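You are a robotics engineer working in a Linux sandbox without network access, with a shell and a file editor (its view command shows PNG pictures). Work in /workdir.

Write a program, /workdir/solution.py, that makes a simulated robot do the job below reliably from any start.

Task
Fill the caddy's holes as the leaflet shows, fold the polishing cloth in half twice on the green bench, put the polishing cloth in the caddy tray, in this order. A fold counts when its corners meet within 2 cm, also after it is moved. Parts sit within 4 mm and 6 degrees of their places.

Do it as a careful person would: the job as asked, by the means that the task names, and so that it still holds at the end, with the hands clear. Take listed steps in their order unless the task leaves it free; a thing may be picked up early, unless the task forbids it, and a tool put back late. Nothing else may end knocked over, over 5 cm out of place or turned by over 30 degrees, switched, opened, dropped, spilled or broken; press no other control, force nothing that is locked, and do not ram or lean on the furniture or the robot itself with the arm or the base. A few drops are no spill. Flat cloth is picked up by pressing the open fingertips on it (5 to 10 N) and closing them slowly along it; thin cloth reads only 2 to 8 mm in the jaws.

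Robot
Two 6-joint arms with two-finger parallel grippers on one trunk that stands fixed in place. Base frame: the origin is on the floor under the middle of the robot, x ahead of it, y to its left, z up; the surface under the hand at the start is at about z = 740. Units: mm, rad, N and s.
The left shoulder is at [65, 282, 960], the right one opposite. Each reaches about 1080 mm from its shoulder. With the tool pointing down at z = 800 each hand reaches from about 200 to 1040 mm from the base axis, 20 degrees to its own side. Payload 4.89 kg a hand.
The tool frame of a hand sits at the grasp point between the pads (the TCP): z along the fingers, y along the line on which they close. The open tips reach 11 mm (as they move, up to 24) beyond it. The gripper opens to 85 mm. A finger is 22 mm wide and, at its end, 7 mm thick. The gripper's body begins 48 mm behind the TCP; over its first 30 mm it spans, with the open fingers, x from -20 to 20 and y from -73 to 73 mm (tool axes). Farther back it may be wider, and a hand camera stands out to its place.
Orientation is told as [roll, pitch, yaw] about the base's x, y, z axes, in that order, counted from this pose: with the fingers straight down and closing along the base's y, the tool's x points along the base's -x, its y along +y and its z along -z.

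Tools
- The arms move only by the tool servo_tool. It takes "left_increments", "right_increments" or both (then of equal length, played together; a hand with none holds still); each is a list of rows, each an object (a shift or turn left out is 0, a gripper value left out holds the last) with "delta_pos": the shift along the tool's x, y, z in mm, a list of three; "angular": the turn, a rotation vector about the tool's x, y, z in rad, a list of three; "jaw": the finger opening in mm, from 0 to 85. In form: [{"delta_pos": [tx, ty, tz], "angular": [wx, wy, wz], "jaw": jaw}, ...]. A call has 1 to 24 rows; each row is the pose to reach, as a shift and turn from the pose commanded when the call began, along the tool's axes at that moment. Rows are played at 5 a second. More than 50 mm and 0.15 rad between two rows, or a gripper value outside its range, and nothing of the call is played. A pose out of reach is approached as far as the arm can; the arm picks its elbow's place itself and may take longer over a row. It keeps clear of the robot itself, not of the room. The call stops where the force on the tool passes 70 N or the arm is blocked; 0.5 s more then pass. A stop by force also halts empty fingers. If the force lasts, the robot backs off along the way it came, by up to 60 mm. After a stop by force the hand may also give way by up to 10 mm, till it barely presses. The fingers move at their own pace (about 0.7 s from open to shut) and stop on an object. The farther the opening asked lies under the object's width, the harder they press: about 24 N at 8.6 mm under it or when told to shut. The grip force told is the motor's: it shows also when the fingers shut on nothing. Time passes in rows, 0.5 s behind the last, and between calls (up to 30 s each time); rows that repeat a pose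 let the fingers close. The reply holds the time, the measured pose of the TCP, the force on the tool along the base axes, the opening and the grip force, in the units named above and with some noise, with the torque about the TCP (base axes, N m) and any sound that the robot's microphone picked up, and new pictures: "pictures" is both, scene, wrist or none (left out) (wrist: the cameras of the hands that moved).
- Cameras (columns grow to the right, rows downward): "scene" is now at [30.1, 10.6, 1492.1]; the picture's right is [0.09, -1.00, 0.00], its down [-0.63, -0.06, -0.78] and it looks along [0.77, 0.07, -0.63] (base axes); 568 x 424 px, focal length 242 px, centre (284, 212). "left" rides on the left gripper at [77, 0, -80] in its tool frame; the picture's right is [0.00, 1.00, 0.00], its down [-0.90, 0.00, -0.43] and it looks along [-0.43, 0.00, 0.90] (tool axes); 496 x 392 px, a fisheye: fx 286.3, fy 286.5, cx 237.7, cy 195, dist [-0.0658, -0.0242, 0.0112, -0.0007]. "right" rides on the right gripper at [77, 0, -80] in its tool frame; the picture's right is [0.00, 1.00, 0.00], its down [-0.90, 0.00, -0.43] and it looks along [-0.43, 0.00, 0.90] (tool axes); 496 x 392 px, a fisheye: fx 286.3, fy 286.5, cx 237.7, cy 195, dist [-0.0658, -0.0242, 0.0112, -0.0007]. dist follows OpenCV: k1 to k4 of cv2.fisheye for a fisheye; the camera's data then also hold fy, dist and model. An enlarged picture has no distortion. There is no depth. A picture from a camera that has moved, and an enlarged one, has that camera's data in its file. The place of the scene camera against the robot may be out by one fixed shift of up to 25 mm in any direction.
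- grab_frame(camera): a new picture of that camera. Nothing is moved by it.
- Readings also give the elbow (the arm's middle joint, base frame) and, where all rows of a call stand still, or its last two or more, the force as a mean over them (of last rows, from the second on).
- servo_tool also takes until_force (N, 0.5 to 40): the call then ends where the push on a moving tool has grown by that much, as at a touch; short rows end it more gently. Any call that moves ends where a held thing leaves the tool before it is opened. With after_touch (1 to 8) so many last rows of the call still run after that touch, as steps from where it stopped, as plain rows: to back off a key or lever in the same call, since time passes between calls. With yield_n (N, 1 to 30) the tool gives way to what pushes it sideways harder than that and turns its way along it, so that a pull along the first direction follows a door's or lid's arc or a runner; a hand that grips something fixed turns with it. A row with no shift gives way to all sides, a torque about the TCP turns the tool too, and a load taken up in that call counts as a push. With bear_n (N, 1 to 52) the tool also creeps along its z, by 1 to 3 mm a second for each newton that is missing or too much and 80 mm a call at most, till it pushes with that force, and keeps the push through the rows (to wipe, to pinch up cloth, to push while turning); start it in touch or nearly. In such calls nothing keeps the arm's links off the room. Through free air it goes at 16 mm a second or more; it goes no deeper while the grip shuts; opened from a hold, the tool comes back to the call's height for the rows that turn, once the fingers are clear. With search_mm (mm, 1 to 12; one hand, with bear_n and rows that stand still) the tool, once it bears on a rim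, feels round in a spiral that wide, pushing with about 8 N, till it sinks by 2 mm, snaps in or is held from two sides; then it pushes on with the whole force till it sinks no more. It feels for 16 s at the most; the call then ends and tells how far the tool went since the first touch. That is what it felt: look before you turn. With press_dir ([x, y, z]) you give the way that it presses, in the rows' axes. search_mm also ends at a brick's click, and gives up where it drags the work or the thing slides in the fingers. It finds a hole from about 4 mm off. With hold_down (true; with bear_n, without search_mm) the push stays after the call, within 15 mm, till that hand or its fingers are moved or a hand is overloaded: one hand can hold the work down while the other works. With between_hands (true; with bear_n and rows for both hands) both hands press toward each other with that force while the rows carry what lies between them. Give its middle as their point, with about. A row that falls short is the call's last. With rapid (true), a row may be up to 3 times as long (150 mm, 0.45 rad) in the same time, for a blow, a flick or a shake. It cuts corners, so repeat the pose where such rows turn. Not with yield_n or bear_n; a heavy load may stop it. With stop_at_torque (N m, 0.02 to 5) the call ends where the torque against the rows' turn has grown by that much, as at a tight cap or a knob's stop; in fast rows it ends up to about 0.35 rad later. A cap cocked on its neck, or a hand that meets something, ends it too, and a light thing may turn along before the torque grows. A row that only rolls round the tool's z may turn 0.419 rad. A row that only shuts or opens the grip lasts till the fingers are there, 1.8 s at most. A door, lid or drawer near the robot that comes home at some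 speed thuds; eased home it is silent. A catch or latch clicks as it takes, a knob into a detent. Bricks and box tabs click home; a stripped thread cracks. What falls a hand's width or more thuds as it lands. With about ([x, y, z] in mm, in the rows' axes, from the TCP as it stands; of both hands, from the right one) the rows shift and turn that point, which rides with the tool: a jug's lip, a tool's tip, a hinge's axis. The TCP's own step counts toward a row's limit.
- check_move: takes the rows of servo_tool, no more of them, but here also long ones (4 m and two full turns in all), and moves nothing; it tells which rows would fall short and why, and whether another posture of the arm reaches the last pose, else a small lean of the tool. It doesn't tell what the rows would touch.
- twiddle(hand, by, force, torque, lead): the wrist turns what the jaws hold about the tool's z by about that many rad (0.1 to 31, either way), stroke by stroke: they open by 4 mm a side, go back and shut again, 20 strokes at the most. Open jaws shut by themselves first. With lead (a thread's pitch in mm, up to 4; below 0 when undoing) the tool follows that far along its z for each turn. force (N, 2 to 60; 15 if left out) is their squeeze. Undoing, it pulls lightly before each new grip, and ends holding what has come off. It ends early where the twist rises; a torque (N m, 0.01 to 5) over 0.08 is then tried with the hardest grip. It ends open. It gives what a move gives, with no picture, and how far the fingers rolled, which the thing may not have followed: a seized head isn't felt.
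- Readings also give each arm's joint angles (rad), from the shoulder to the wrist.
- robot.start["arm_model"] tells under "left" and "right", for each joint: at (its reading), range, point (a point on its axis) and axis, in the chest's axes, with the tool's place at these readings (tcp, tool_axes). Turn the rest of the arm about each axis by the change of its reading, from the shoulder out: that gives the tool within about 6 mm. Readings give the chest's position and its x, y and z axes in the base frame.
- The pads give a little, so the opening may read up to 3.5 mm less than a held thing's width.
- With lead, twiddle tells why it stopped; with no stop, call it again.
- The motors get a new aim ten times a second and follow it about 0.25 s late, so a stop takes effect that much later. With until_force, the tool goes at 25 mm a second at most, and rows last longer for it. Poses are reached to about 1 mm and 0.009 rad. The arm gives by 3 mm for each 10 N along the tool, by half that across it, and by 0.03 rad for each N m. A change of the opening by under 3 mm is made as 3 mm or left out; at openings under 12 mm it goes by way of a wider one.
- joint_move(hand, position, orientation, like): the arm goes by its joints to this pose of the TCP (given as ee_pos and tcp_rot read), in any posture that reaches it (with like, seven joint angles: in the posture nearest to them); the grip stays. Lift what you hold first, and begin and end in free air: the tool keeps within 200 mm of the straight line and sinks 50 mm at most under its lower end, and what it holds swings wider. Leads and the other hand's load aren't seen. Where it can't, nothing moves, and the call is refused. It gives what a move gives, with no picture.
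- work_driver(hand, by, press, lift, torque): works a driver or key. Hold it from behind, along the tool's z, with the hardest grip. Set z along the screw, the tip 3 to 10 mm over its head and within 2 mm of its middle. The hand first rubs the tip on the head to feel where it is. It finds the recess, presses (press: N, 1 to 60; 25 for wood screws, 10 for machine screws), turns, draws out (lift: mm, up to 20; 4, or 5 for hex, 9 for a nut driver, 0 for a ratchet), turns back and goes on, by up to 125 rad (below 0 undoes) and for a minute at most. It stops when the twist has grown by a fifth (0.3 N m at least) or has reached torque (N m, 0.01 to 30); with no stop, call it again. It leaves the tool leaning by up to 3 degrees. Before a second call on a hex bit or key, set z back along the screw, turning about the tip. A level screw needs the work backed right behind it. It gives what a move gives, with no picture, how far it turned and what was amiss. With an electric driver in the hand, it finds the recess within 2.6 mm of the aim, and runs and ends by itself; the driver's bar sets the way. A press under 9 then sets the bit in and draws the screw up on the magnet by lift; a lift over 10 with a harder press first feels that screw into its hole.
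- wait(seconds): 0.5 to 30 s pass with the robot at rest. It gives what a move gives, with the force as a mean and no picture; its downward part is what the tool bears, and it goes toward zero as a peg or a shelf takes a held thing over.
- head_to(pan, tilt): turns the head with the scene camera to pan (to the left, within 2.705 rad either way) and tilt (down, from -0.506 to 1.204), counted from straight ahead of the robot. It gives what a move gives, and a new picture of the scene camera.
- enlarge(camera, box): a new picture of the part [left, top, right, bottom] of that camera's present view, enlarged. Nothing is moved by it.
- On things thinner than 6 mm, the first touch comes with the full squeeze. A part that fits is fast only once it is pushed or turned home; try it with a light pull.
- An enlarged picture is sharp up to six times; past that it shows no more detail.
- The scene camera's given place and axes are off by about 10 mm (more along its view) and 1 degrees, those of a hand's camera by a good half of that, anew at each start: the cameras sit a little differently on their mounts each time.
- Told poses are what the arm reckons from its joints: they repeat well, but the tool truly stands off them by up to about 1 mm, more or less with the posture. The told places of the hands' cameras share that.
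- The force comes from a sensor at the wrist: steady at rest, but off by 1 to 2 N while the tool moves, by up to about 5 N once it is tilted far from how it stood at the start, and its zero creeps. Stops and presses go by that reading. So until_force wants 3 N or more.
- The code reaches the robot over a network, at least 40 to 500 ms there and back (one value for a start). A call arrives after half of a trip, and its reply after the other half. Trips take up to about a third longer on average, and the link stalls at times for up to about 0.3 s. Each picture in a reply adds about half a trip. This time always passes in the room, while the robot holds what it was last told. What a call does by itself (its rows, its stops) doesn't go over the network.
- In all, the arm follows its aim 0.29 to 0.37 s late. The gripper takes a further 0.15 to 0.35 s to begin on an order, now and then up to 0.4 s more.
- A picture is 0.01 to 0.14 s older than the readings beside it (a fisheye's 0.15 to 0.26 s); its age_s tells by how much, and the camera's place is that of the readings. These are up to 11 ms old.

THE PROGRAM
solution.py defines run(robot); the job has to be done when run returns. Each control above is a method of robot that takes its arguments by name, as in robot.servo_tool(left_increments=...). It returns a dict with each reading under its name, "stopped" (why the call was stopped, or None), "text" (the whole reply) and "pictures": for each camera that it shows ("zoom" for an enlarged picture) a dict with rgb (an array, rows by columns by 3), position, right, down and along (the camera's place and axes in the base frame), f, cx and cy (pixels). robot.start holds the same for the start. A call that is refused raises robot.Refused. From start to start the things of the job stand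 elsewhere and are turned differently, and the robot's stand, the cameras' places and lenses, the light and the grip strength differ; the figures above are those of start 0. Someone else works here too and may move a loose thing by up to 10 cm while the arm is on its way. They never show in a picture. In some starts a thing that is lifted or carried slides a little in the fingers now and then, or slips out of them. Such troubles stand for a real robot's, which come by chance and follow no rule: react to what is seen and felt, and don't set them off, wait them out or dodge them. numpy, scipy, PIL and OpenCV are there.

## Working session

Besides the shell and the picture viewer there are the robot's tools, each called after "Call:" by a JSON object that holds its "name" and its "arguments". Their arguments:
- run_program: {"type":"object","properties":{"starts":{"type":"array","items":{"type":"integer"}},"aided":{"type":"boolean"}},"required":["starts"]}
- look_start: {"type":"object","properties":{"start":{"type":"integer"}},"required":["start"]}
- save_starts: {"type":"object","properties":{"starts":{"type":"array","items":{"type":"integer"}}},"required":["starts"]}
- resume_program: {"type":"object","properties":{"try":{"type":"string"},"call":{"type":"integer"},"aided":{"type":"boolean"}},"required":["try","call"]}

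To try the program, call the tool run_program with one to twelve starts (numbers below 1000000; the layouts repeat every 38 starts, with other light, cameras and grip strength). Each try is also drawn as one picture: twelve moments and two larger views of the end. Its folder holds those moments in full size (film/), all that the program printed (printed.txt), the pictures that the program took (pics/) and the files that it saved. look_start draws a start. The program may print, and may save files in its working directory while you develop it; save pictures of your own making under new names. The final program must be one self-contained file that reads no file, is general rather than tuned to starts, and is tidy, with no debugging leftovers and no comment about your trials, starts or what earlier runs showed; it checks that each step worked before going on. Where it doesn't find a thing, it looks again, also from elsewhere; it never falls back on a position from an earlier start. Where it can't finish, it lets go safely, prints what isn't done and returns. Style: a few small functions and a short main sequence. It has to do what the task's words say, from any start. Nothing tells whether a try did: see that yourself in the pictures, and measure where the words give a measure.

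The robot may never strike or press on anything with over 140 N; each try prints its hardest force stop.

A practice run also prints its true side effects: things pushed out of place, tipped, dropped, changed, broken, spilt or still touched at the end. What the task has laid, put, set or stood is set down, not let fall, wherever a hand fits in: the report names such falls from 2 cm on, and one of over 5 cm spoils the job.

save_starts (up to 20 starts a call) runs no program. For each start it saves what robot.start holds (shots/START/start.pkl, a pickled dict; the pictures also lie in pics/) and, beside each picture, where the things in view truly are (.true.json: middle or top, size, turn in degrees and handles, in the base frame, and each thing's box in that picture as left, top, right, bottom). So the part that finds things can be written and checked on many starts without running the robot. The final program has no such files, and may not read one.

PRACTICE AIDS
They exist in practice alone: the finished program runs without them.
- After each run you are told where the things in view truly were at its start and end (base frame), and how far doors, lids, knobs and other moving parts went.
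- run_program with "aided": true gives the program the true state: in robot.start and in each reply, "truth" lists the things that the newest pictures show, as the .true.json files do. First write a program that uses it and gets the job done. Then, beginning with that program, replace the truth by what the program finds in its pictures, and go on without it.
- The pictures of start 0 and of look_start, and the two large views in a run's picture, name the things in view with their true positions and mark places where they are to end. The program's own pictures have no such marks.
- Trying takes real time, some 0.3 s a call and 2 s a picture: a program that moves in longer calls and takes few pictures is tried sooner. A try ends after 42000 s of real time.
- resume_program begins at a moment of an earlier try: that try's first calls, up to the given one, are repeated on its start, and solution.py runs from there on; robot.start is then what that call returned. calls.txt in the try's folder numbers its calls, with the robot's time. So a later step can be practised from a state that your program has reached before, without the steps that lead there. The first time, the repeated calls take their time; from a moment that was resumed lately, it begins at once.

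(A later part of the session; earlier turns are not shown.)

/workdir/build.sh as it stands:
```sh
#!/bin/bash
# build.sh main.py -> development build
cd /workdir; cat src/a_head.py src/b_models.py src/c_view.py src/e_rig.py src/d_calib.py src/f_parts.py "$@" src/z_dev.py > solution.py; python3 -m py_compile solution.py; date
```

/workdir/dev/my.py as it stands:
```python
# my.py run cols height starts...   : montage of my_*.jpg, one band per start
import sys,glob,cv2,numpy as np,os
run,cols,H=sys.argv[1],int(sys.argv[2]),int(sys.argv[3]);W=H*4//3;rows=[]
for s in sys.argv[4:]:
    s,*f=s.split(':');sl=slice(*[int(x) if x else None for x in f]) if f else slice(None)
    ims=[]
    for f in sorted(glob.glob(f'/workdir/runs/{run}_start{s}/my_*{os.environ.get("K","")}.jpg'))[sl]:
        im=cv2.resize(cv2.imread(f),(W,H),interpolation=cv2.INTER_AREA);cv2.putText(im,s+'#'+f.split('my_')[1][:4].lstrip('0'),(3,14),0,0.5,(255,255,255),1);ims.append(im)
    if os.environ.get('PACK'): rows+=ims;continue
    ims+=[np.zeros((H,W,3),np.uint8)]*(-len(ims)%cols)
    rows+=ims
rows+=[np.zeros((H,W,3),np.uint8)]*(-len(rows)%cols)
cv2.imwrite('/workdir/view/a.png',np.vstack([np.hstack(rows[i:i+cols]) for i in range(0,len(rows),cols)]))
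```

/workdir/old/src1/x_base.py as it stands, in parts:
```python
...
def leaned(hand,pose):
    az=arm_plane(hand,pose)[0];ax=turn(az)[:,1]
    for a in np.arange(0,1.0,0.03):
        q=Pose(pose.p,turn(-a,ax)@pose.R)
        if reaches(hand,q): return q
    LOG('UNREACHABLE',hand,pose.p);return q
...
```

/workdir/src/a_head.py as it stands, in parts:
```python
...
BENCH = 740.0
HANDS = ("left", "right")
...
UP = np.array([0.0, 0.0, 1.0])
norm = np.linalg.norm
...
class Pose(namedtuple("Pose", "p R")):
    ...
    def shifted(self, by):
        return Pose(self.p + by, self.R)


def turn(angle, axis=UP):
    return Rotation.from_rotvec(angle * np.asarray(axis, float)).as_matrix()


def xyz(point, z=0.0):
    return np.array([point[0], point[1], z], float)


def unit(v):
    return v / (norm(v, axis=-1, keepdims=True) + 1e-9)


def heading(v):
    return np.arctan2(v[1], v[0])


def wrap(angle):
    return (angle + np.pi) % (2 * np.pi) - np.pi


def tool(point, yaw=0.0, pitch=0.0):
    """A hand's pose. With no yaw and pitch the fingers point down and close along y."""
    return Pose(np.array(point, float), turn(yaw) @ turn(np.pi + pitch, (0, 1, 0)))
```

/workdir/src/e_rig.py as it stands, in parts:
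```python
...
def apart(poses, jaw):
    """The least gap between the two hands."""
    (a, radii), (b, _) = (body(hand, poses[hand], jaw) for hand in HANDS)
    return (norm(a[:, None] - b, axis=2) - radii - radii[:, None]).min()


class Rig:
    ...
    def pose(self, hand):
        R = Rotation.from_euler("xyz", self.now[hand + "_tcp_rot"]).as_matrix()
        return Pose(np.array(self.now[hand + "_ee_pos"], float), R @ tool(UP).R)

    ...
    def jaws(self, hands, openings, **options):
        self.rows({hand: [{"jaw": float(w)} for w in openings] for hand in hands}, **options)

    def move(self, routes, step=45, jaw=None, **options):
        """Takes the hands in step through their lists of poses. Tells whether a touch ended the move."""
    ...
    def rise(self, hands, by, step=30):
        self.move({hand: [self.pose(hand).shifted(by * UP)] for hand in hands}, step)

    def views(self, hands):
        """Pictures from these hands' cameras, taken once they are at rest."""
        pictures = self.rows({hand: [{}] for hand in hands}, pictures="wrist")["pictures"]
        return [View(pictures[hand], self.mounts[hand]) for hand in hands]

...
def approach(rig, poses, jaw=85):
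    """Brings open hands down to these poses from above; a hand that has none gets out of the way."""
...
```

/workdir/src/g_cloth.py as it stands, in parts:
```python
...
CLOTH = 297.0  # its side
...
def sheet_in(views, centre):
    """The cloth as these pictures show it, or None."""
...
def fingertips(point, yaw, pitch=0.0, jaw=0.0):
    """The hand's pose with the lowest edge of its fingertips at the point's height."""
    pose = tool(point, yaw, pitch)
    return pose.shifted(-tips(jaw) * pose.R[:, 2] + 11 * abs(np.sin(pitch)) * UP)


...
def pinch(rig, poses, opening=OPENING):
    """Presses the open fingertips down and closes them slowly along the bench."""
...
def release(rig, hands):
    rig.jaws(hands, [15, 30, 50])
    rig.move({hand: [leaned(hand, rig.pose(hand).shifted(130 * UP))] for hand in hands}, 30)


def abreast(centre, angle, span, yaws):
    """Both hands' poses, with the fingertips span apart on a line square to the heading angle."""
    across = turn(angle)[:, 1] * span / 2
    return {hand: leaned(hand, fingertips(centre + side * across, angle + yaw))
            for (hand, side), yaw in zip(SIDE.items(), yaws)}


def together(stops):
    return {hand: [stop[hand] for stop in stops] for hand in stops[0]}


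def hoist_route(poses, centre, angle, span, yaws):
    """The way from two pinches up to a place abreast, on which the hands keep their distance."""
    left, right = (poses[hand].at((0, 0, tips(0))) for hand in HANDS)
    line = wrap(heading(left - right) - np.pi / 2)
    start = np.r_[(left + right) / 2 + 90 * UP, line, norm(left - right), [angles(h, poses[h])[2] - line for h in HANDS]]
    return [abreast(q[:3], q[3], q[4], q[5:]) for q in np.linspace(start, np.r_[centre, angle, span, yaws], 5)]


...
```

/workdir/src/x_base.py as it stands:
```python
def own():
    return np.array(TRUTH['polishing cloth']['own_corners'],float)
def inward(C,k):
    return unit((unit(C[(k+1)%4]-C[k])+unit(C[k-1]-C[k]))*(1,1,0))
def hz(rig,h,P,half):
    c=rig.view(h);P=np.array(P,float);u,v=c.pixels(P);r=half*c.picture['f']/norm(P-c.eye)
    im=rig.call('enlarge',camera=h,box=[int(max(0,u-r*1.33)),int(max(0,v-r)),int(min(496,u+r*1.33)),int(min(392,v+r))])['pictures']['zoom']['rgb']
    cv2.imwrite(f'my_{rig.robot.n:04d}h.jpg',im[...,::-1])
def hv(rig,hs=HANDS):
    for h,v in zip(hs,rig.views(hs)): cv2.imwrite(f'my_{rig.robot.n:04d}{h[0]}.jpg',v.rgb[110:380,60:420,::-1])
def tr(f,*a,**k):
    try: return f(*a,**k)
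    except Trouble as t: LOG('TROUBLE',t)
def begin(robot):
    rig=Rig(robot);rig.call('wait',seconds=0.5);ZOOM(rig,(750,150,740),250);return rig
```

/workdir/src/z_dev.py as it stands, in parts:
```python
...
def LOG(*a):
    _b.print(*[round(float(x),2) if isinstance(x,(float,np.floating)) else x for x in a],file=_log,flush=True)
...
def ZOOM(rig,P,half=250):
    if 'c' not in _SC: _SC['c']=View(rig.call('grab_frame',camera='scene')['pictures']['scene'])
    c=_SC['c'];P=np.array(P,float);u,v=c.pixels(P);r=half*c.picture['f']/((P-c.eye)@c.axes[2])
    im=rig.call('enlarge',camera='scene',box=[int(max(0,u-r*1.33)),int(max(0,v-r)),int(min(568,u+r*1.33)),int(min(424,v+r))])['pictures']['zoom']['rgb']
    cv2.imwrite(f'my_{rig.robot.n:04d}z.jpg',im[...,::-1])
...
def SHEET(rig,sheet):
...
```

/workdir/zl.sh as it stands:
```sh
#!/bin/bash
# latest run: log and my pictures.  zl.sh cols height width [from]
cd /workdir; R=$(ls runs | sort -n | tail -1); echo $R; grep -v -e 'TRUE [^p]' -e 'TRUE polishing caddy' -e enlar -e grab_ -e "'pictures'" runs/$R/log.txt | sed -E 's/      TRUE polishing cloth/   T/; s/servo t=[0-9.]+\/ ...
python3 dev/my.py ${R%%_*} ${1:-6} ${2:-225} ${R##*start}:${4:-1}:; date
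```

```bash
cd /workdir; ./zl.sh 6 225
```

```text
030_start2
   T [[905,346,755],[622,315,741],[657,40,757],[885,136,746]] 0.9 759
  #1 wait t=481/1 {'seconds': 0.5}
== inset 3
  #4 L12 [624 313 804] [  0   0 -38] F[0.6 -0.7 1.1] w50 g0 R12 [658 43 804] [ 0  0 60] F[-0.5 0.6 0.6] w49 g0 
  #5 L3 [625 312 764] [  0   0 -38] F[0.2 0.5 0.8] w50 g0 R3 [658 42 764] [ 0  0 60] F[0.8 1.0 0.6] w49 g0 
   T [[905,346,755],[622,315,741],[658,41,757],[885,136,746]] 0.9 759
  #6 L15 [624 312 764] [  0   0 -38] F[-0.8 0.7 5.3] w1.2 g21 R15 [660 42 765] [ 0  0 60] F[0.9 -0.5 7.1] w2.0 g21 {'bear_n': 7}
   T [[908,349,744],[625,312,741],[665,50,756],[873,129,746]] 0.87 757
  #8 L2 [624 313 807] [  0   0 -38] F[0.9 0.1 0.0] w1.2 g21 R2 [658 42 806] [ 0  0 60] F[0.9 0.7 -0.2] w2.0 g20 
   T [[900,346,744],[626,313,783],[664,50,797],[866,127,746]] 0.83 797
  #10 L2 [624 312 767] [  0   0 -38] F[0.4 1.1 1.6] w1.2 g21 R2 [658 42 766] [ 0  0 60] F[0.3 0.6 0.3] w2.0 g21 
   T [[903,345,746],[626,312,743],[664,51,757],[866,127,746]] 0.85 757
  #11 L3 [624 314 767] [  0   0 -38] F[0.2 0.7 1.0] w49 g0 R3 [658 42 766] [ 0  0 60] F[0.5 0.5 0.2] w49 g0 
   T [[903,345,746],[617,313,743],[663,35,762],[867,128,746]] 0.88 762
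  #12 L1 [624 313 791] [  0   0 -38] F[1.1 0.9 -1.1] w49 g0 R1 [659 42 791] [ 0  0 60] F[0.9 0.5 -0.8] w49 g0 
   T [[903,345,746],[617,313,743],[651,43,760],[867,128,746]] 0.89 760
== inset 7
  #14 L1 [622 308 784] [  0   0 -38] F[0.4 1.2 0.1] w49 g0 R1 [654 48 784] [ 0  0 59] F[0.7 0.1 0.4] w49 g0 
  #15 L2 [622 308 764] [  0   0 -38] F[0.7 1.0 0.8] w49 g0 R2 [654 49 764] [ 0  0 60] F[1.4 0.7 0.9] w49 g0 
   T [[903,345,746],[617,313,743],[645,43,758],[867,128,746]] 0.89 758
  #16 L15 [622 308 763] [  0   0 -38] F[0.5 0.3 0.2] w34 g0 R15 [655 49 764] [ 0  0 60] F[0.5 0.1 1.5] w33 g0 {'bear_n': 7} stopped in row 7 (left hand): the held thing l
   T [[903,345,746],[617,313,743],[653,47,763],[867,128,746]] 0.88 763
  #17 L12 [622 307 764] [  0   0 -38] F[-1.4 -0.2 7.7] w1.7 g20 R12 [656 50 765] [ 0  0 60] F[0.3 -0.3 8.5] w2.3 g21 {'bear_n': 7}
   T [[897,349,742],[628,304,741],[657,51,759],[863,127,746]] 0.8 760
  #19 L2 [623 308 806] [  0   0 -38] F[0.1 0.3 0.2] w1.7 g21 R2 [655 49 806] [ 0  0 60] F[1.3 1.1 -0.2] w2.3 g21 
   T [[887,347,743],[628,304,783],[656,51,800],[858,126,746]] 0.79 800
  #21 L2 [623 308 767] [  0   0 -38] F[0.8 0.0 0.2] w1.7 g21 R2 [655 50 766] [ 0  0 60] F[0.3 0.4 1.3] w2.3 g21 
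   T [[891,346,744],[628,305,743],[656,51,761],[858,127,746]] 0.79 763
  #22 L3 [623 308 767] [  0   0 -38] F[0.7 0.2 0.1] w50 g0 R3 [655 50 766] [ 0  0 60] F[0.5 0.0 0.5] w50 g0 
   T [[890,346,744],[614,302,741],[657,36,761],[858,127,746]] 0.85 761
  #23 L1 [622 308 791] [  0   0 -38] F[0.2 0.3 -0.4] w50 g0 R1 [655 49 791] [ 0  0 60] F[1.1 0.2 0.0] w50 g0 
   T [[890,346,744],[614,302,741],[644,43,751],[859,127,746]] 0.85 761
   T [[890,346,744],[614,302,741],[644,43,752],[859,127,746]] 0.85 761
== inset 11
  #25 L1 [622 295 784] [  0   0 -37] F[0.9 0.5 0.1] w50 g0 R1 [649 52 785] [ 0  0 59] F[1.1 0.4 0.4] w50 g0 
  #26 L2 [623 294 764] [  0   0 -37] F[0.2 0.8 -0.3] w50 g0 R2 [649 52 764] [ 0  0 59] F[0.7 1.0 0.7] w50 g0 
   T [[890,346,744],[614,302,741],[648,42,758],[859,127,746]] 0.85 758
  #27 L15 [623 294 765] [  0   0 -37] F[1.2 -1.2 6.6] w9.6 g21 R15 [650 52 765] [ 0 -1 59] F[1.3 0.1 5.9] w8.7 g12 {'bear_n': 7}
   T [[893,346,744],[615,296,753],[651,45,760],[859,126,746]] 0.81 761
  #29 L2 [623 294 806] [  0   0 -37] F[0.3 0.6 -0.3] w9.3 g21 R2 [650 52 806] [ 0  0 59] F[0.6 -0.1 -0.2] w8.4 g11 
   T [[887,348,743],[615,296,794],[650,45,801],[858,127,745]] 0.84 801
  #31 L2 [623 294 767] [  0   0 -37] F[0.5 0.6 0.0] w9.3 g21 R2 [650 53 767] [ 0  0 59] F[1.1 0.7 0.3] w8.4 g11 
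   T [[888,347,744],[616,296,755],[650,45,761],[858,127,745]] 0.85 762
  #32 L3 [623 294 767] [  0   0 -37] F[0.8 1.0 0.3] w49 g0 R3 [650 52 767] [ 0  0 59] F[1.2 0.7 0.0] w50 g0 
   T [[888,347,744],[603,290,741],[650,32,761],[858,127,745]] 0.88 761
  #33 L1 [623 294 792] [  0   0 -37] F[0.4 0.1 -0.4] w49 g0 R1 [650 52 791] [ 0  0 59] F[0.5 0.1 0.1] w50 g0 
   T [[888,347,744],[600,305,743],[641,39,759],[859,127,746]] 0.89 759
   T [[888,347,744],[600,305,743],[642,38,760],[859,127,746]] 0.89 760
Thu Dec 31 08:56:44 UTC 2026
```

View /workdir/view/a.png

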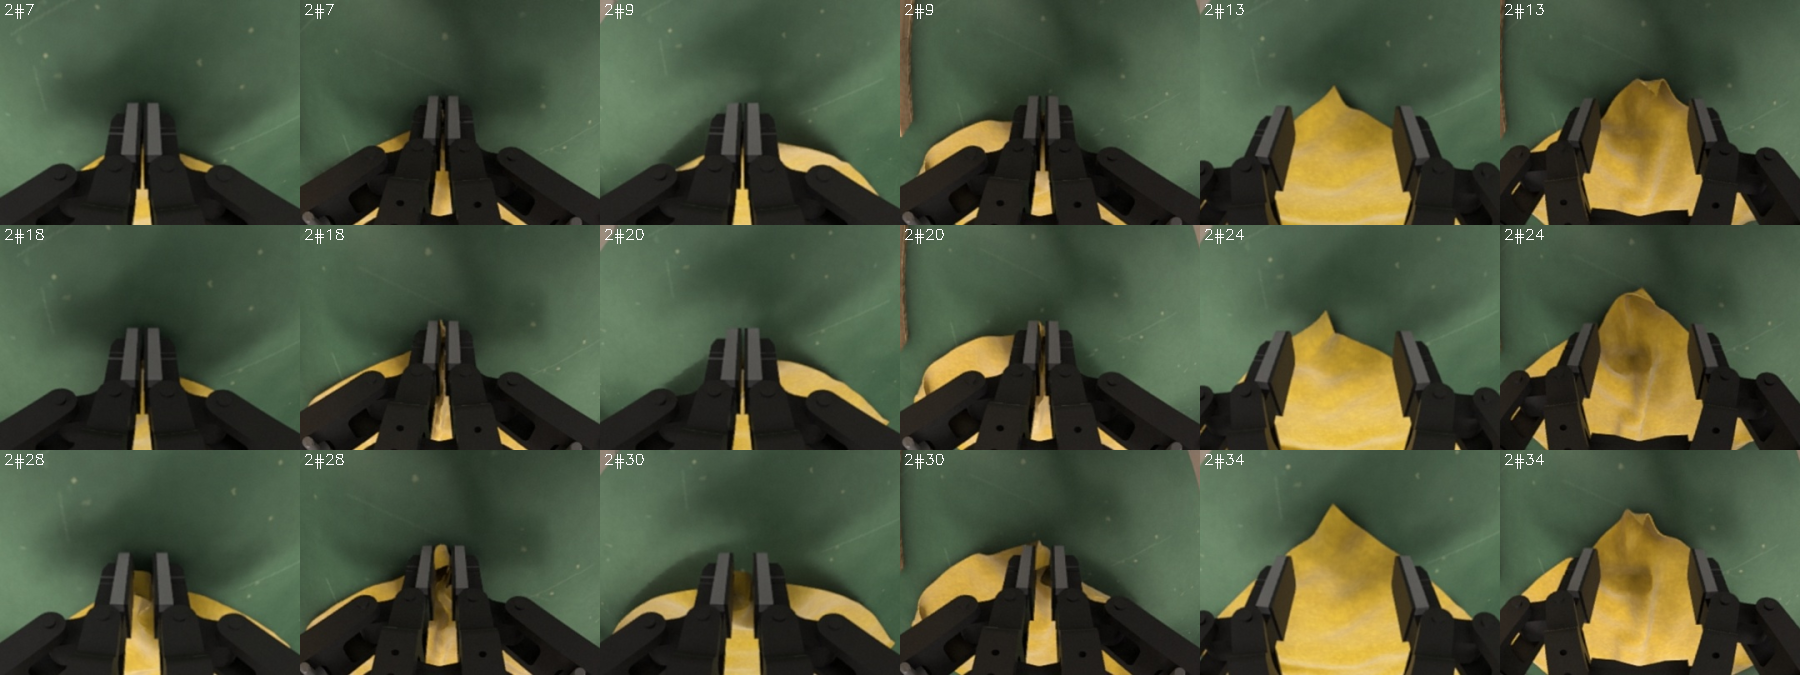

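```bash
cd /workdir; cat >> src/x_base.py <<'F'
def tpinch(rig,ks,inset=4,opening=44):
    C=own()
    poses={h:fingertips(xyz(C[k]+inset*inward(C,k),BENCH+3),heading(inward(C,k)),0,opening) for h,k in ks.items()}
    approach(rig,{h:p.shifted(40*UP) for h,p in poses.items()},opening)
    pinch(rig,poses,opening);return poses
def near():
    C=own();a,b=np.argsort(C[:,0])[:2]
    return dict(zip(HANDS,(a,b) if C[a,1]>C[b,1] else (b,a)))
def top(rig,c=None):
    c=own().mean(0) if c is None else c;c=xyz(c,BENCH+2)
    rig.move({'left':[leaned('left',tool(xyz(c,1130),0,0.1))],'right':[tool((600,-200,1000))]},jaw=85)
    s=sheet_in(rig.views(['left']),c);SHEET(rig,s);return s
F
cat > src/x1.py <<'F'
def run(robot):
    rig=begin(robot);yaws=np.radians([-45,45])
    for n in range(2):
        poses=tpinch(rig,near())
        foot=np.array([560,220,BENCH]);span=270
        rig.move(together(hoist_route(poses,foot+(CLOTH+25)*UP,0,span,yaws)),35)
        for span in (270,277,284):
            rig.move(together([abreast(foot+(CLOTH+25)*UP,0,span,yaws)]*4))
        span=278
        ZOOM(rig,foot+170*UP,200);L=CLOTH
        way = ((0, L + 25), (10, L - 10), (45, L - 30), (L, 30), (L + 25, 8))
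        rig.move(together([abreast(foot + (x, 0, z), 0, span, yaws) for x, z in way]), 30)
        release(rig,HANDS);top(rig);ZOOM(rig,own().mean(0),170)
F
./build.sh src/g_cloth.py src/x_base.py src/x1.py
```

```text
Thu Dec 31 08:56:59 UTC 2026
```

Call:
{"name": "resume_program", "arguments": {"try": "029_start2", "call": 189, "aided": true}}

```text
start 2: the program ran to its end; ended at 546 s after 32 calls; force stops 0; side effects: none; picture: runs/031_start2/film.png
truly, at the start (base frame, mm): polishing caddy middle [760.0, -164.0, 754.0], turned -46.0 degrees; shellac bottle middle [839.0, 551.0, 798.0], turned -118.0 degrees; oil dropper middle [864.0, 89.0, 791.0], turned -152.0 degrees; beeswax jar middle [898.0, 196.0, 767.0], turned -154.0 degrees; cork block middle [792.0, 146.0, 762.0], turned 151.0 degrees; polishing cloth middle [640.0, 328.0, 761.0], its own corners [[613.0, 417.0, 741.0], [692.0, 344.0, 742.0], [605.0, 221.0, 741.0], [631.0, 257.0, 765.0]], 17% lying open; green bench top [878.0, 80.0, 740.0], turned -90.0 degrees; caddy tray top [732.0, -191.0, 746.0], turned -46.0 degrees
truly, at the end (base frame, mm): polishing caddy middle [760.0, -164.0, 754.0], turned -46.0 degrees; shellac bottle middle [782.0, -31.0, 804.0], turned -150.0 degrees; oil dropper middle [815.0, -66.0, 797.0], turned -167.0 degrees; beeswax jar middle [853.0, -105.0, 773.0], turned -151.0 degrees; cork block middle [895.0, -148.0, 768.0], turned 134.0 degrees; polishing cloth middle [779.0, 214.0, 743.0], its own corners [[886.0, 361.0, 763.0], [639.0, 357.0, 741.0], [646.0, 71.0, 759.0], [878.0, 77.0, 761.0]], 86% lying open; green bench top [878.0, 80.0, 740.0], turned -90.0 degrees; caddy tray top [732.0, -191.0, 746.0], turned -46.0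 degrees
real 154
```

```bash
cd /workdir; ./zl.sh 3 360
```

```text
031_start2
   T [[905,346,755],[622,315,741],[657,40,757],[885,136,746]] 0.9 759
  #1 wait t=481/1 {'seconds': 0.5}
  #4 L12 [625 312 804] [  0   0 -38] F[0.4 -0.7 0.6] w44 g0 R12 [659 43 805] [ 0  0 60] F[-0.6 0.6 0.5] w44 g0 
  #5 L3 [625 313 765] [  0   0 -38] F[0.7 0.9 1.0] w44 g0 R3 [659 43 764] [ 0  0 60] F[0.8 0.8 0.6] w44 g0 
   T [[905,346,755],[622,315,741],[658,41,757],[885,136,746]] 0.9 759
  #6 L14 [626 313 763] [  0   0 -38] F[0.2 0.9 1.3] w42 g0 R14 [660 43 764] [-1  0 60] F[-0.1 0.4 1.9] w34 g0 {'bear_n': 7} stopped in row 6 (left hand): the held thing l
   T [[906,346,754],[622,315,741],[660,44,758],[884,136,746]] 0.89 760
  #7 L13 [625 312 764] [  0   0 -38] F[0.5 -2.1 6.0] w1.7 g19 R13 [661 43 765] [-1  0 60] F[1.7 1.0 6.5] w2.3 g17 {'bear_n': 7}
   T [[901,355,743],[628,311,740],[665,50,757],[874,132,746]] 0.86 758
  #8 L11 [561 355 1083] [  0   0 -45] F[0.9 -0.3 0.1] w1.7 g18 R11 [560 84 1082] [ 0  0 45] F[0.7 -0.4 -1.0] w2.3 g17 
   T [[589,351,794],[563,353,1060],[566,90,1074],[596,74,818]] 0.15 1074
  #9 L4 [560 354 1085] [  0   0 -45] F[0.5 0.4 0.0] w1.7 g19 R4 [560 84 1086] [ 0  0 45] F[0.0 0.7 -0.5] w2.3 g17 
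   T [[569,349,796],[562,353,1062],[566,90,1078],[578,72,821]] 0.15 1078
  #10 L4 [559 358 1086] [  0   0 -45] F[-0.2 -0.7 1.0] w1.7 g18 R4 [559 82 1086] [ 0  0 45] F[0.3 1.7 0.1] w2.3 g17 
   T [[578,350,797],[562,356,1063],[566,87,1078],[577,73,821]] 0.12 1078
  #11 L4 [560 361 1085] [  0   0 -45] F[0.4 -4.3 0.4] w1.7 g18 R4 [560 79 1085] [ 0  0 45] F[0.7 5.0 -0.6] w2.3 g17 
   T [[576,347,795],[562,359,1061],[566,85,1078],[580,69,820]] 0.11 1078
   T [[575,347,795],[562,359,1061],[566,85,1078],[582,69,820]] 0.11 1078
  #13 L19 [882 358 773] [  0   0 -45] F[0.3 -2.7 0.6] w1.7 g18 R19 [876 77 774] [ -5 -11  46] F[0.7 3.2 -0.2] w2.3 g18 
   T [[641,347,746],[885,357,750],[884,83,768],[667,62,747]] 0.84 768
  #14 L3 [882 360 773] [  0   0 -45] F[-0.2 0.7 0.8] w50 g0 R3 [876 76 773] [ -5 -11  46] F[0.7 0.3 0.6] w50 g0 
   T [[641,347,746],[886,358,761],[879,88,770],[667,61,747]] 0.85 770
  #15 L5 [883 360 903] [  0   0 -45] F[0.9 0.9 -0.7] w49 g0 R5 [875 75 903] [ -6 -14  46] F[0.8 -0.3 -0.8] w50 g0 
  #16 L9 [767 212 1130] [0 6 0] F[0.3 1.3 0.8] w85 g0 R9 [598 -198 1000] [0 0 0] F[1.3 0.1 0.0] w85 g0 
SHEET 0.88 (662,56) a100 d5 (901,67) a117 d52 (906,364) a85 d8 (636,347) a82 d1
  #19 L11 [644 345 805] [  0   0 -41] F[0.2 0.1 0.4] w44 g0 R11 [670 64 805] [ 0  0 51] F[0.5 0.5 0.3] w44 g0 
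  #20 L3 [644 344 764] [  0   0 -42] F[0.8 -0.2 0.8] w44 g0 R3 [669 63 764] [ 0  0 52] F[0.9 0.6 0.4] w44 g0 
  #21 L14 [644 344 764] [  0   0 -42] F[0.5 0.5 5.9] w1.7 g20 R14 [669 64 764] [ 0  0 52] F[-0.1 -0.3 7.9] w1.7 g21 {'bear_n': 7}
   T [[645,344,750],[882,358,760],[880,89,770],[675,71,754]] 0.82 770
  #22 L11 [558 354 1083] [  0   0 -45] F[0.6 -0.2 -0.3] w1.7 g21 R11 [561 84 1082] [ 0  0 45] F[0.9 -0.6 0.2] w1.2 g21 
   T [[558,354,1068],[580,360,802],[556,88,803],[568,91,1072]] 0.19 1072
  #23 L4 [560 355 1086] [  0   0 -45] F[0.4 0.6 0.4] w1.7 g20 R4 [560 84 1086] [ 0  0 45] F[0.3 0.0 0.3] w1.2 g21 
   T [[560,355,1071],[589,360,805],[562,87,806],[567,91,1076]] 0.19 1076
  #24 L4 [560 357 1086] [  0   0 -45] F[0.7 0.4 -0.3] w1.7 g21 R4 [559 82 1086] [ 0  0 45] F[0.2 0.4 0.3] w1.2 g21 
   T [[560,358,1071],[592,360,804],[560,86,805],[566,89,1076]] 0.17 1076
  #25 L4 [559 362 1086] [  0   0 -45] F[1.0 -0.1 -0.1] w1.7 g21 R4 [559 76 1086] [ 0  0 45] F[0.7 1.1 -0.1] w1.2 g21 
   T [[560,363,1071],[592,354,804],[559,80,811],[567,83,1076]] 0.14 1076
  #27 L19 [882 357 772] [  0   0 -45] F[0.3 0.8 0.0] w1.7 g21 R19 [876 79 773] [ -4 -11  46] F[0.6 0.6 -0.3] w1.2 g21 
   T [[882,357,757],[641,358,741],[645,71,759],[885,87,765]] 0.85 767
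  #28 L3 [882 357 772] [  0   0 -45] F[0.2 1.1 0.1] w49 g0 R3 [876 79 772] [ -4 -11  46] F[0.7 -0.2 -0.1] w50 g0 
   T [[864,353,768],[641,358,741],[645,71,759],[879,77,762]] 0.83 770
  #29 L5 [882 356 901] [  0   0 -45] F[0.7 0.5 0.3] w49 g0 R5 [874 78 902] [ -6 -14  46] F[0.6 -0.1 0.3] w50 g0 
   T [[886,361,763],[639,357,741],[646,71,759],[878,77,761]] 0.86 766
  #30 L9 [762 216 1130] [0 6 0] F[-0.2 0.4 0.3] w85 g0 R9 [598 -198 1000] [0 0 0] F[0.8 1.2 -0.1] w85 g0 
SHEET 0.88 (639,59) a106 d36 (900,67) a88 d3 (898,366) a81 d1 (635,356) a90 d0
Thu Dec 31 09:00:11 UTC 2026
```

View /workdir/view/a.png

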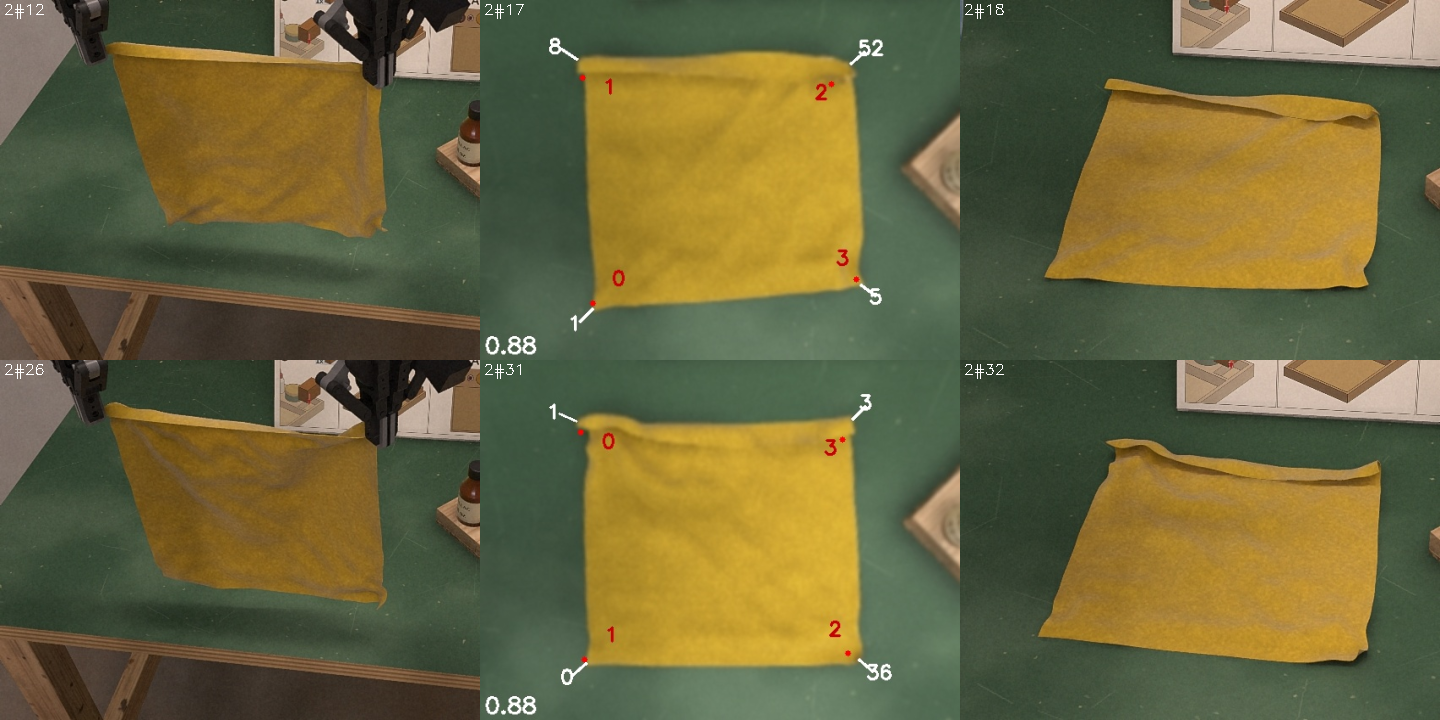

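```bash
cd /workdir; cat >> src/x_base.py <<'F'
def ppinch(rig,spots,opening=44):
    poses={h:fingertips(xyz(p+inset*u,BENCH+3),heading(u),0,opening) for h,(p,u,inset) in spots.items()}
    if len(poses)>1: LOG('apart',apart(poses,opening))
    approach(rig,{h:p.shifted(40*UP) for h,p in poses.items()},opening)
    pinch(rig,poses,opening);return poses
def frame(A,B):
    return xyz((A+B)/2,BENCH),wrap(heading(A-B)-np.pi/2)
def walk(rig,foot,a,span,way,step=25,yaws=np.radians([-45,45])):
    rig.move(together([abreast(foot + turn(a)@(x, 0, z), a, span, yaws) for x, z in way]), step)
F
cat > src/x1.py <<'F'
def run(robot):
    rig=begin(robot);yaws=np.radians([-45,45]);L=CLOTH
    ks=near();poses=tpinch(rig,ks);free=[(ks['right']+2)%4,(ks['left']+2)%4]
    a=np.radians(-30);foot=np.array([625,300,BENCH]);span=278
    rig.move(together(hoist_route(poses,foot+(L+25)*UP,a,span,yaws)),35)
    walk(rig,foot,a,span,((0, L + 10), (10, L - 25), (45, L - 45),(L/2+40,L/2-5)))
    ZOOM(rig,own().mean(0),190)
    foot,a=frame(*own()[free]);walk(rig,foot,a,span,((L/2-10,L/2-15),(L/4,L/4),(35,35)),15)
    ZOOM(rig,own().mean(0)+(40,0,0),170);hv(rig)
    foot,a=frame(*own()[free]);walk(rig,foot,a,span,((3,6),),12)
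    release(rig,HANDS);s=top(rig,own().mean(0)+(60,-40,0));ZOOM(rig,own().mean(0)+(60,-30,0),150)
    P=own()[[ks['right'],free[1]]].mean(0)
    k1=min(s.corners,key=lambda k:norm(k.p-P));k2=min(s.corners,key=lambda k:norm(k.p-P-turn(a)@(148,0,0)))
    poses=ppinch(rig,{'left':(k1.p,k1.inward,12),'right':(k2.p,k2.inward,8)})
    hv(rig)
    span=norm(poses['left'].p-poses['right'].p)-2
    a=0;foot=np.array([570,200,BENCH])
    rig.move(together(hoist_route(poses,foot+(L+25)*UP,a,span,yaws)),35)
    ZOOM(rig,foot+170*UP,190)
    walk(rig,foot,a,span,((0, L + 10), (10, L - 25), (45, L - 45),(L/2+40,L/2-5)))
    ZOOM(rig,own().mean(0),150)
F
./build.sh src/g_cloth.py src/x_base.py src/x1.py
```

```text
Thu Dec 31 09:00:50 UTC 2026
```

Call:
{"name": "resume_program", "arguments": {"try": "031_start2", "call": 206, "aided": true}}

```text
start 2: the program ran to its end; ended at 585 s after 28 calls; force stops 0; side effects: pk cloth is still touched; picture: runs/032_start2/film.png
truly, at the start (base frame, mm): polishing caddy middle [760.0, -164.0, 754.0], turned -46.0 degrees; shellac bottle middle [839.0, 551.0, 798.0], turned -118.0 degrees; oil dropper middle [864.0, 89.0, 791.0], turned -152.0 degrees; beeswax jar middle [898.0, 196.0, 767.0], turned -154.0 degrees; cork block middle [792.0, 146.0, 762.0], turned 151.0 degrees; polishing cloth middle [640.0, 328.0, 761.0], its own corners [[613.0, 417.0, 741.0], [692.0, 344.0, 742.0], [605.0, 221.0, 741.0], [631.0, 257.0, 765.0]], 17% lying open; green bench top [878.0, 80.0, 740.0], turned -90.0 degrees; caddy tray top [732.0, -191.0, 746.0], turned -46.0 degrees
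truly, at the end (base frame, mm): polishing caddy middle [760.0, -164.0, 754.0], turned -46.0 degrees; shellac bottle middle [782.0, -31.0, 804.0], turned -150.0 degrees; oil dropper middle [815.0, -66.0, 797.0], turned -167.0 degrees; beeswax jar middle [853.0, -105.0, 773.0], turned -151.0 degrees; cork block middle [895.0, -148.0, 768.0], turned 134.0 degrees; polishing cloth middle [746.0, 200.0, 798.0], its own corners [[649.0, 258.0, 743.0], [642.0, 275.0, 745.0], [769.0, 257.0, 902.0], [757.0, 243.0, 900.0]], 26% lying open; green bench top [878.0, 80.0, 740.0], turned -90.0 degrees; caddy tray top [732.0, -191.0, 746.0], turned -46.0 degrees; leaflet middle [1080.0, 103.0, 873.0], turned -87.0 degrees
real 164
```

```bash
cd /workdir; ./zl.sh 4 300
```

```text
032_start2
   T [[641,347,746],[886,358,761],[879,88,770],[667,61,747]] 0.85 770
  #1 wait t=512/1 {'seconds': 0.5}
  #4 L11 [644 345 805] [  0   0 -41] F[0.8 0.2 0.3] w44 g0 R11 [670 64 805] [ 0  0 51] F[0.7 -0.1 0.4] w44 g0 
  #5 L3 [644 344 765] [  0   0 -41] F[0.7 0.5 0.4] w44 g0 R3 [669 64 764] [ 0  0 52] F[1.0 1.0 0.7] w44 g0 
  #6 L14 [644 344 763] [  0   0 -41] F[1.0 1.1 -0.1] w42 g0 R14 [669 64 763] [ 0  0 52] F[0.4 0.3 1.7] w29 g0 {'bear_n': 7} stopped in row 6 (left hand): the held thing l
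   T [[641,347,746],[886,358,761],[879,88,770],[671,61,749]] 0.85 770
  #7 L13 [645 343 764] [  0   0 -41] F[0.2 -2.5 8.5] w1.7 g21 R13 [669 65 764] [ 0  0 52] F[-2.0 0.0 6.4] w1.7 g18 {'bear_n': 7}
   T [[644,344,747],[874,359,760],[882,91,770],[674,71,754]] 0.81 770
  #8 L14 [694 421 1083] [  0   0 -75] F[1.1 0.2 -0.1] w1.7 g21 R14 [555 178 1083] [ 0  0 15] F[0.9 0.4 0.0] w1.2 g16 
   T [[695,422,1065],[735,402,822],[557,195,807],[563,181,1074]] 0.18 1074
  #9 L13 [858 327 908] [  0   0 -75] F[0.0 0.4 -0.2] w1.7 g21 R13 [718 85 907] [ 0  0 15] F[0.9 0.6 0.1] w1.2 g17 
   T [[858,328,891],[750,401,741],[609,164,762],[726,87,897]] 0.57 899
  #11 L12 [780 383 798] [  0   0 -76] F[1.0 0.4 0.0] w1.7 g21 R12 [638 145 798] [ 0  0 14] F[0.8 0.5 -0.1] w1.2 g17 
   T [[781,384,781],[748,403,741],[616,160,762],[647,147,789]] 0.53 790
  #14 L4 [750 402 769] [  0   0 -74] F[0.5 1.1 0.1] w1.7 g21 R4 [618 157 769] [ 0  0 16] F[1.0 0.6 0.7] w1.2 g17 
   T [[751,403,752],[742,408,741],[604,165,748],[626,159,760]] 0.5 761
  #15 L3 [751 402 769] [  0   0 -74] F[0.5 0.9 0.0] w50 g0 R3 [618 157 769] [ 0  0 16] F[1.5 0.9 0.6] w50 g0 
   T [[751,402,749],[741,408,741],[605,163,754],[622,152,756]] 0.51 758
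  #16 L5 [751 402 899] [  0   0 -74] F[0.6 0.1 -0.2] w50 g0 R5 [618 157 900] [ 0  0 16] F[0.6 0.8 0.0] w50 g0 
   T [[751,402,749],[741,408,741],[606,163,755],[622,152,756]] 0.51 758
  #17 L10 [740 242 1130] [0 6 0] F[0.9 -0.1 -0.2] w85 g0 R10 [601 -199 1000] [0 0 0] F[0.3 0.7 0.2] w85 g0 
SHEET 0.51 (597,157) a104 d34 (722,71) a93 d2 (867,345) a94 d11 (738,407) a91 d1
apart 189
  #20 L17 [608 158 805] [ 0  0 12] F[0.9 0.6 -0.1] w44 g0 R17 [721 78 806] [ 0  0 99] F[1.0 0.7 0.0] w44 g0 
  #21 L3 [609 159 765] [ 0  0 12] F[0.2 0.4 0.7] w44 g0 R3 [720 79 765] [ 0  0 99] F[0.5 0.4 0.2] w44 g0 
  #22 L14 [609 159 764] [ 0  0 12] F[0.4 1.1 1.8] w16 g0 R14 [719 78 764] [  0   0 100] F[0.2 -0.2 0.8] w15 g0 {'bear_n': 7} stopped in row 9 (right hand): the held thing
   T [[751,402,749],[741,408,741],[623,161,759],[620,155,757]] 0.5 759
  #23 L8 [609 158 764] [ 0  0 12] F[-0.2 1.3 5.8] w2.0 g17 R8 [719 79 764] [  0   0 100] F[-1.1 -0.4 6.8] w1.7 g21 {'bear_n': 7}
   T [[753,396,748],[742,403,741],[626,162,759],[624,148,751]] 0.47 766
  #25 L13 [570 268 1083] [  0   0 -45] F[0.3 -0.2 -0.4] w2.0 g17 R13 [570 132 1082] [ 0  0 45] F[0.8 1.3 -0.6] w1.7 g21 
   T [[602,271,810],[575,279,819],[582,257,1078],[571,243,1078]] 0.09 1083
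   T [[602,272,810],[571,280,820],[582,257,1078],[570,243,1078]] 0.08 1083
  #27 L13 [757 268 907] [  0   0 -45] F[-0.3 0.9 -0.1] w2.0 g16 R13 [758 131 907] [ 0  0 45] F[0.8 0.9 0.3] w1.7 g21 
   T [[649,258,743],[642,275,745],[769,257,901],[757,243,900]] 0.26 908
   T [[649,258,743],[641,275,745],[769,257,902],[757,243,900]] 0.26 908
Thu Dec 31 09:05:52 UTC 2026
```

View /workdir/view/a.png

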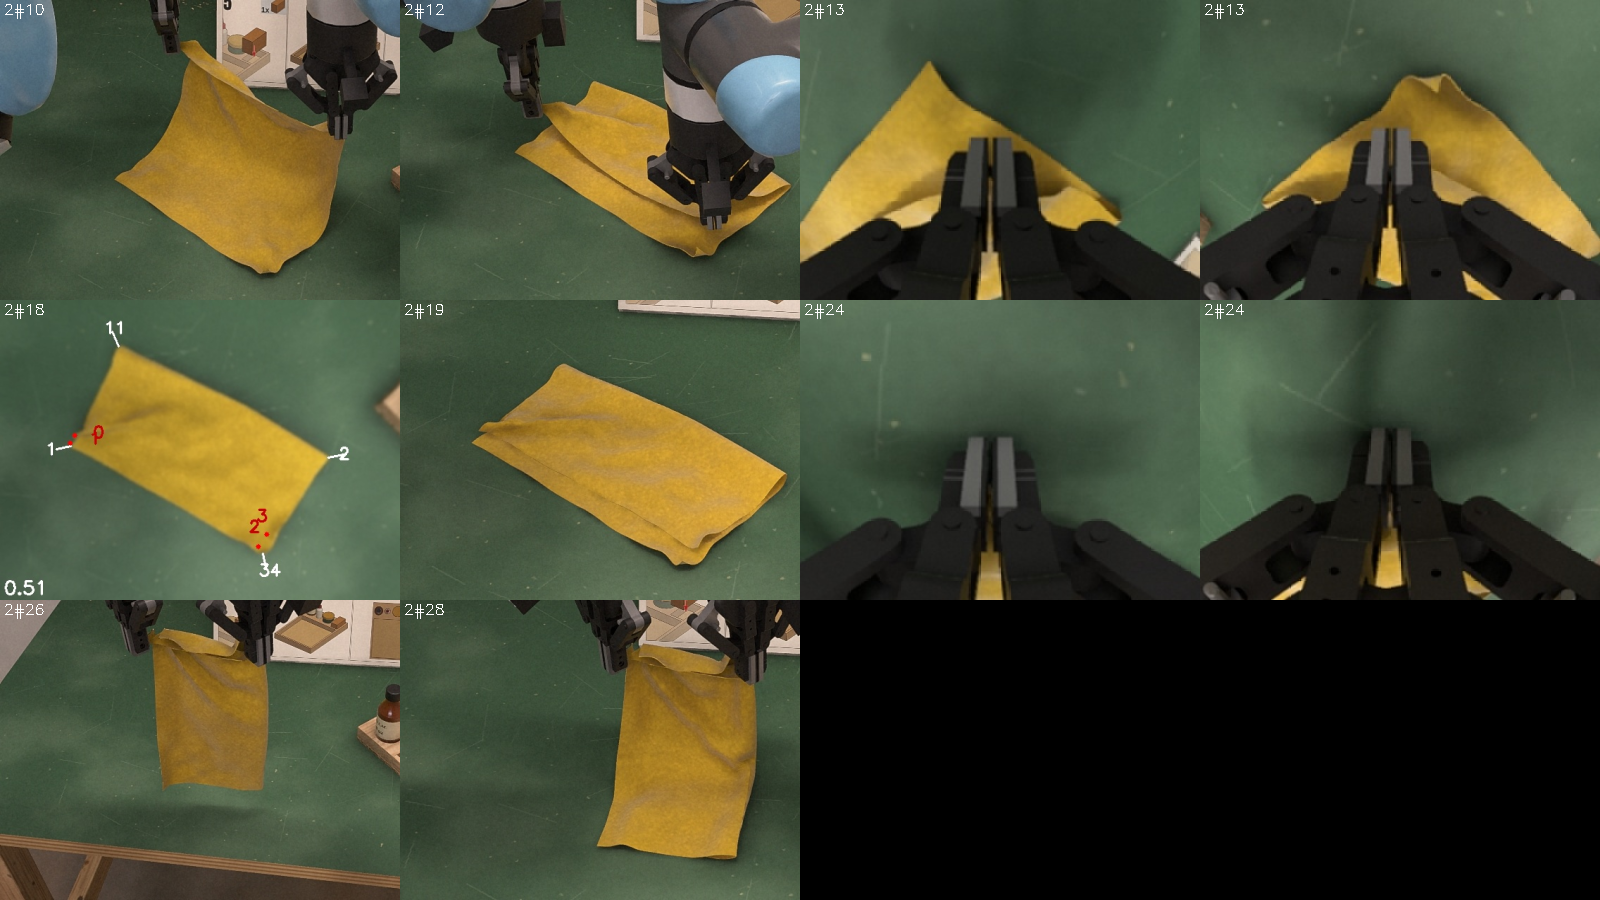

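```bash
cd /workdir; cat > src/x1.py <<'F'
def run(robot):
    rig=begin(robot);yaws=np.radians([-45,45]);L=CLOTH;span=136;a=0
    def ft():
        m=own()[:2].mean(0);return xyz((m[0]-8,m[1]+10-span/2),BENCH)
    walk(rig,ft(),a,span,((L/2-20,L/2),(L/4+10,L/4+35),(35,45)),15)
    ZOOM(rig,own().mean(0)+(40,-60,0),130);hv(rig)
    walk(rig,ft(),a,span,((0,8),),12)
    release(rig,HANDS);s=top(rig,own().mean(0)+(70,-70,0));ZOOM(rig,own().mean(0)+(70,-70,0),110)
    m=own().mean(0);u=unit(np.array([1,-1,0.]))
    ppinch(rig,{'right':(m,u,10)},56);hv(rig,['right'])
    T=np.array([732,-191,746.]);d=turn(np.radians(-46+45))[:,0]
    yaw=heading(d)
    rig.move({'right':[fingertips(xyz(m+100*u,BENCH+150),heading(u)),fingertips(xyz(m+150*u,BENCH+260),heading(u))]},25)
    ZOOM(rig,rig.pose('right').p-110*UP,130)
    rig.move({'right':[leaned('right',p) for p in(fingertips((600,0,1040),yaw),fingertips((650,-191,1040),yaw),fingertips(T+110*d+260*UP,yaw))]},30)
    for s_,z in((115,195),(20,110),(-100,10)):
        rig.move({'right':[fingertips(T+s_*d+z*UP,yaw)]},20);ZOOM(rig,T+50*UP,130)
    rig.jaws(['right'],[15,28]);rig.rise(['right'],150);ZOOM(rig,T+20*UP,130)
F
./build.sh src/g_cloth.py src/x_base.py src/x1.py
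```

```text
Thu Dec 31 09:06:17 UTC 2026
```

Call:
{"name": "resume_program", "arguments": {"try": "032_start2", "call": 234, "aided": true}}

```text
start 2: the program ran to its end; ended at 635 s after 28 calls; force stops 0; side effects: none; picture: runs/033_start2/film.png
truly, at the start (base frame, mm): polishing caddy middle [760.0, -164.0, 754.0], turned -46.0 degrees; shellac bottle middle [839.0, 551.0, 798.0], turned -118.0 degrees; oil dropper middle [864.0, 89.0, 791.0], turned -152.0 degrees; beeswax jar middle [898.0, 196.0, 767.0], turned -154.0 degrees; cork block middle [792.0, 146.0, 762.0], turned 151.0 degrees; polishing cloth middle [640.0, 328.0, 761.0], its own corners [[613.0, 417.0, 741.0], [692.0, 344.0, 742.0], [605.0, 221.0, 741.0], [631.0, 257.0, 765.0]], 17% lying open; green bench top [878.0, 80.0, 740.0], turned -90.0 degrees; caddy tray top [732.0, -191.0, 746.0], turned -46.0 degrees
truly, at the end (base frame, mm): polishing caddy middle [760.0, -164.0, 754.0], turned -46.0 degrees; shellac bottle middle [782.0, -31.0, 804.0], turned -150.0 degrees; oil dropper middle [815.0, -66.0, 797.0], turned -167.0 degrees; beeswax jar middle [853.0, -105.0, 773.0], turned -151.0 degrees; cork block middle [895.0, -148.0, 768.0], turned 134.0 degrees; polishing cloth middle [706.0, -190.0, 759.0], its own corners [[629.0, -192.0, 752.0], [614.0, -188.0, 758.0], [606.0, -174.0, 768.0], [618.0, -200.0, 767.0]], 22% lying open; green bench top [878.0, 80.0, 740.0], turned -90.0 degrees; caddy tray top [732.0, -191.0, 746.0], turned -46.0 degrees
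real 163
```

```bash
cd /workdir; ./zl.sh 4 300
```

```text
033_start2
   T [[649,258,743],[641,275,745],[769,257,902],[757,243,900]] 0.26 908
  #1 wait t=586/3 {'seconds': 0.5}
   T [[649,258,743],[642,275,745],[769,257,902],[757,243,900]] 0.26 908
  #4 L11 [672 276 809] [  0   0 -45] F[1.1 -0.1 0.3] w2.0 g17 R11 [672 140 809] [ 0  0 45] F[1.1 1.0 0.2] w1.7 g21 
   T [[649,258,743],[640,274,745],[684,264,804],[672,252,802]] 0.26 810
  #7 L5 [636 276 772] [  0   0 -45] F[1.2 0.5 0.3] w2.0 g17 R5 [636 139 771] [ 0  0 45] F[0.9 1.5 0.7] w1.7 g21 
   T [[648,260,744],[639,276,747],[648,265,767],[635,252,758]] 0.24 773
  #8 L3 [636 276 772] [  0   0 -45] F[0.6 -0.4 0.3] w49 g0 R3 [636 139 772] [ 0  0 45] F[1.0 1.2 0.6] w50 g0 
   T [[649,260,741],[639,276,743],[651,277,758],[636,253,756]] 0.24 768
  #9 L5 [636 275 902] [  0   0 -45] F[0.6 0.4 -0.1] w49 g0 R5 [636 140 901] [ 0  0 45] F[0.6 0.8 -0.4] w50 g0 
  #10 L8 [714 194 1129] [0 6 0] F[0.6 1.7 0.0] w84 g0 R8 [597 -200 999] [0 0 0] F[0.8 0.6 0.0] w85 g0 
SHEET 0.24 (640,126) a98 d10 (775,127) a107 d25 (764,286) a120 d30 (636,275) a105 d7
  #13 L13 [539 519 1120] [0 0 0] F[0.1 1.0 0.3] w56 g0 R13 [650 259 801] [ -1   0 -45] F[0.7 0.4 0.5] w56 g0 
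  #14 R3 [651 259 762] [  0   0 -45] F[0.2 0.7 0.7] w56 g0 
   T [[648,260,741],[639,276,742],[653,278,755],[637,256,746]] 0.24 768
  #15 R16 [652 259 765] [  0   0 -45] F[1.8 -0.1 6.6] w5.5 g3 {'bear_n': 7}
   T [[649,261,747],[641,270,759],[641,280,764],[645,265,754]] 0.22 781
  #17 R12 [722 183 941] [  0   0 -45] F[1.1 0.3 -0.6] w4.9 g2  right hand out of reach,approached as far as the arm can: row 9 (row 9: joint 3 at its end (1 is at the sho
   T [[720,185,924],[712,194,935],[710,205,940],[716,189,931]] 0.13 952
  #19 R23 [841 -193 1029] [ 0  0 -1] F[0.6 0.5 -0.4] w3.5 g20 
   T [[839,-194,1012],[827,-193,1024],[814,-192,1028],[833,-194,1019]] 0.13 1040
  #20 R4 [847 -193 965] [ 0  0 -1] F[0.6 0.6 -0.1] w3.5 g21 
   T [[845,-194,947],[833,-194,959],[820,-192,964],[839,-195,954]] 0.13 976
   T [[845,-194,947],[833,-194,959],[820,-192,963],[839,-195,954]] 0.13 975
  #22 R7 [752 -191 879] [ 0  0 -1] F[0.9 0.9 -0.1] w3.5 g21 
   T [[750,-192,862],[737,-191,874],[725,-189,878],[744,-192,868]] 0.14 890
   T [[750,-192,862],[737,-191,874],[725,-189,878],[744,-192,869]] 0.14 891
  #24 R8 [632 -188 779] [ 0  0 -1] F[1.4 0.7 0.5] w3.5 g21 
   T [[630,-189,762],[617,-188,774],[605,-187,778],[624,-189,768]] 0.2 792
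   T [[630,-189,762],[617,-188,774],[605,-187,778],[624,-189,769]] 0.2 792
  #26 R2 [632 -188 779] [ 0  0 -1] F[1.1 0.7 0.7] w27 g0 
   T [[628,-191,752],[615,-184,758],[605,-174,770],[620,-194,766]] 0.21 785
  #27 R6 [631 -188 929] [ 0  0 -1] F[1.2 0.5 0.1] w27 g0 
   T [[629,-192,752],[614,-188,758],[606,-174,768],[618,-200,767]] 0.22 783
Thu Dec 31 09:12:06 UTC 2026
```

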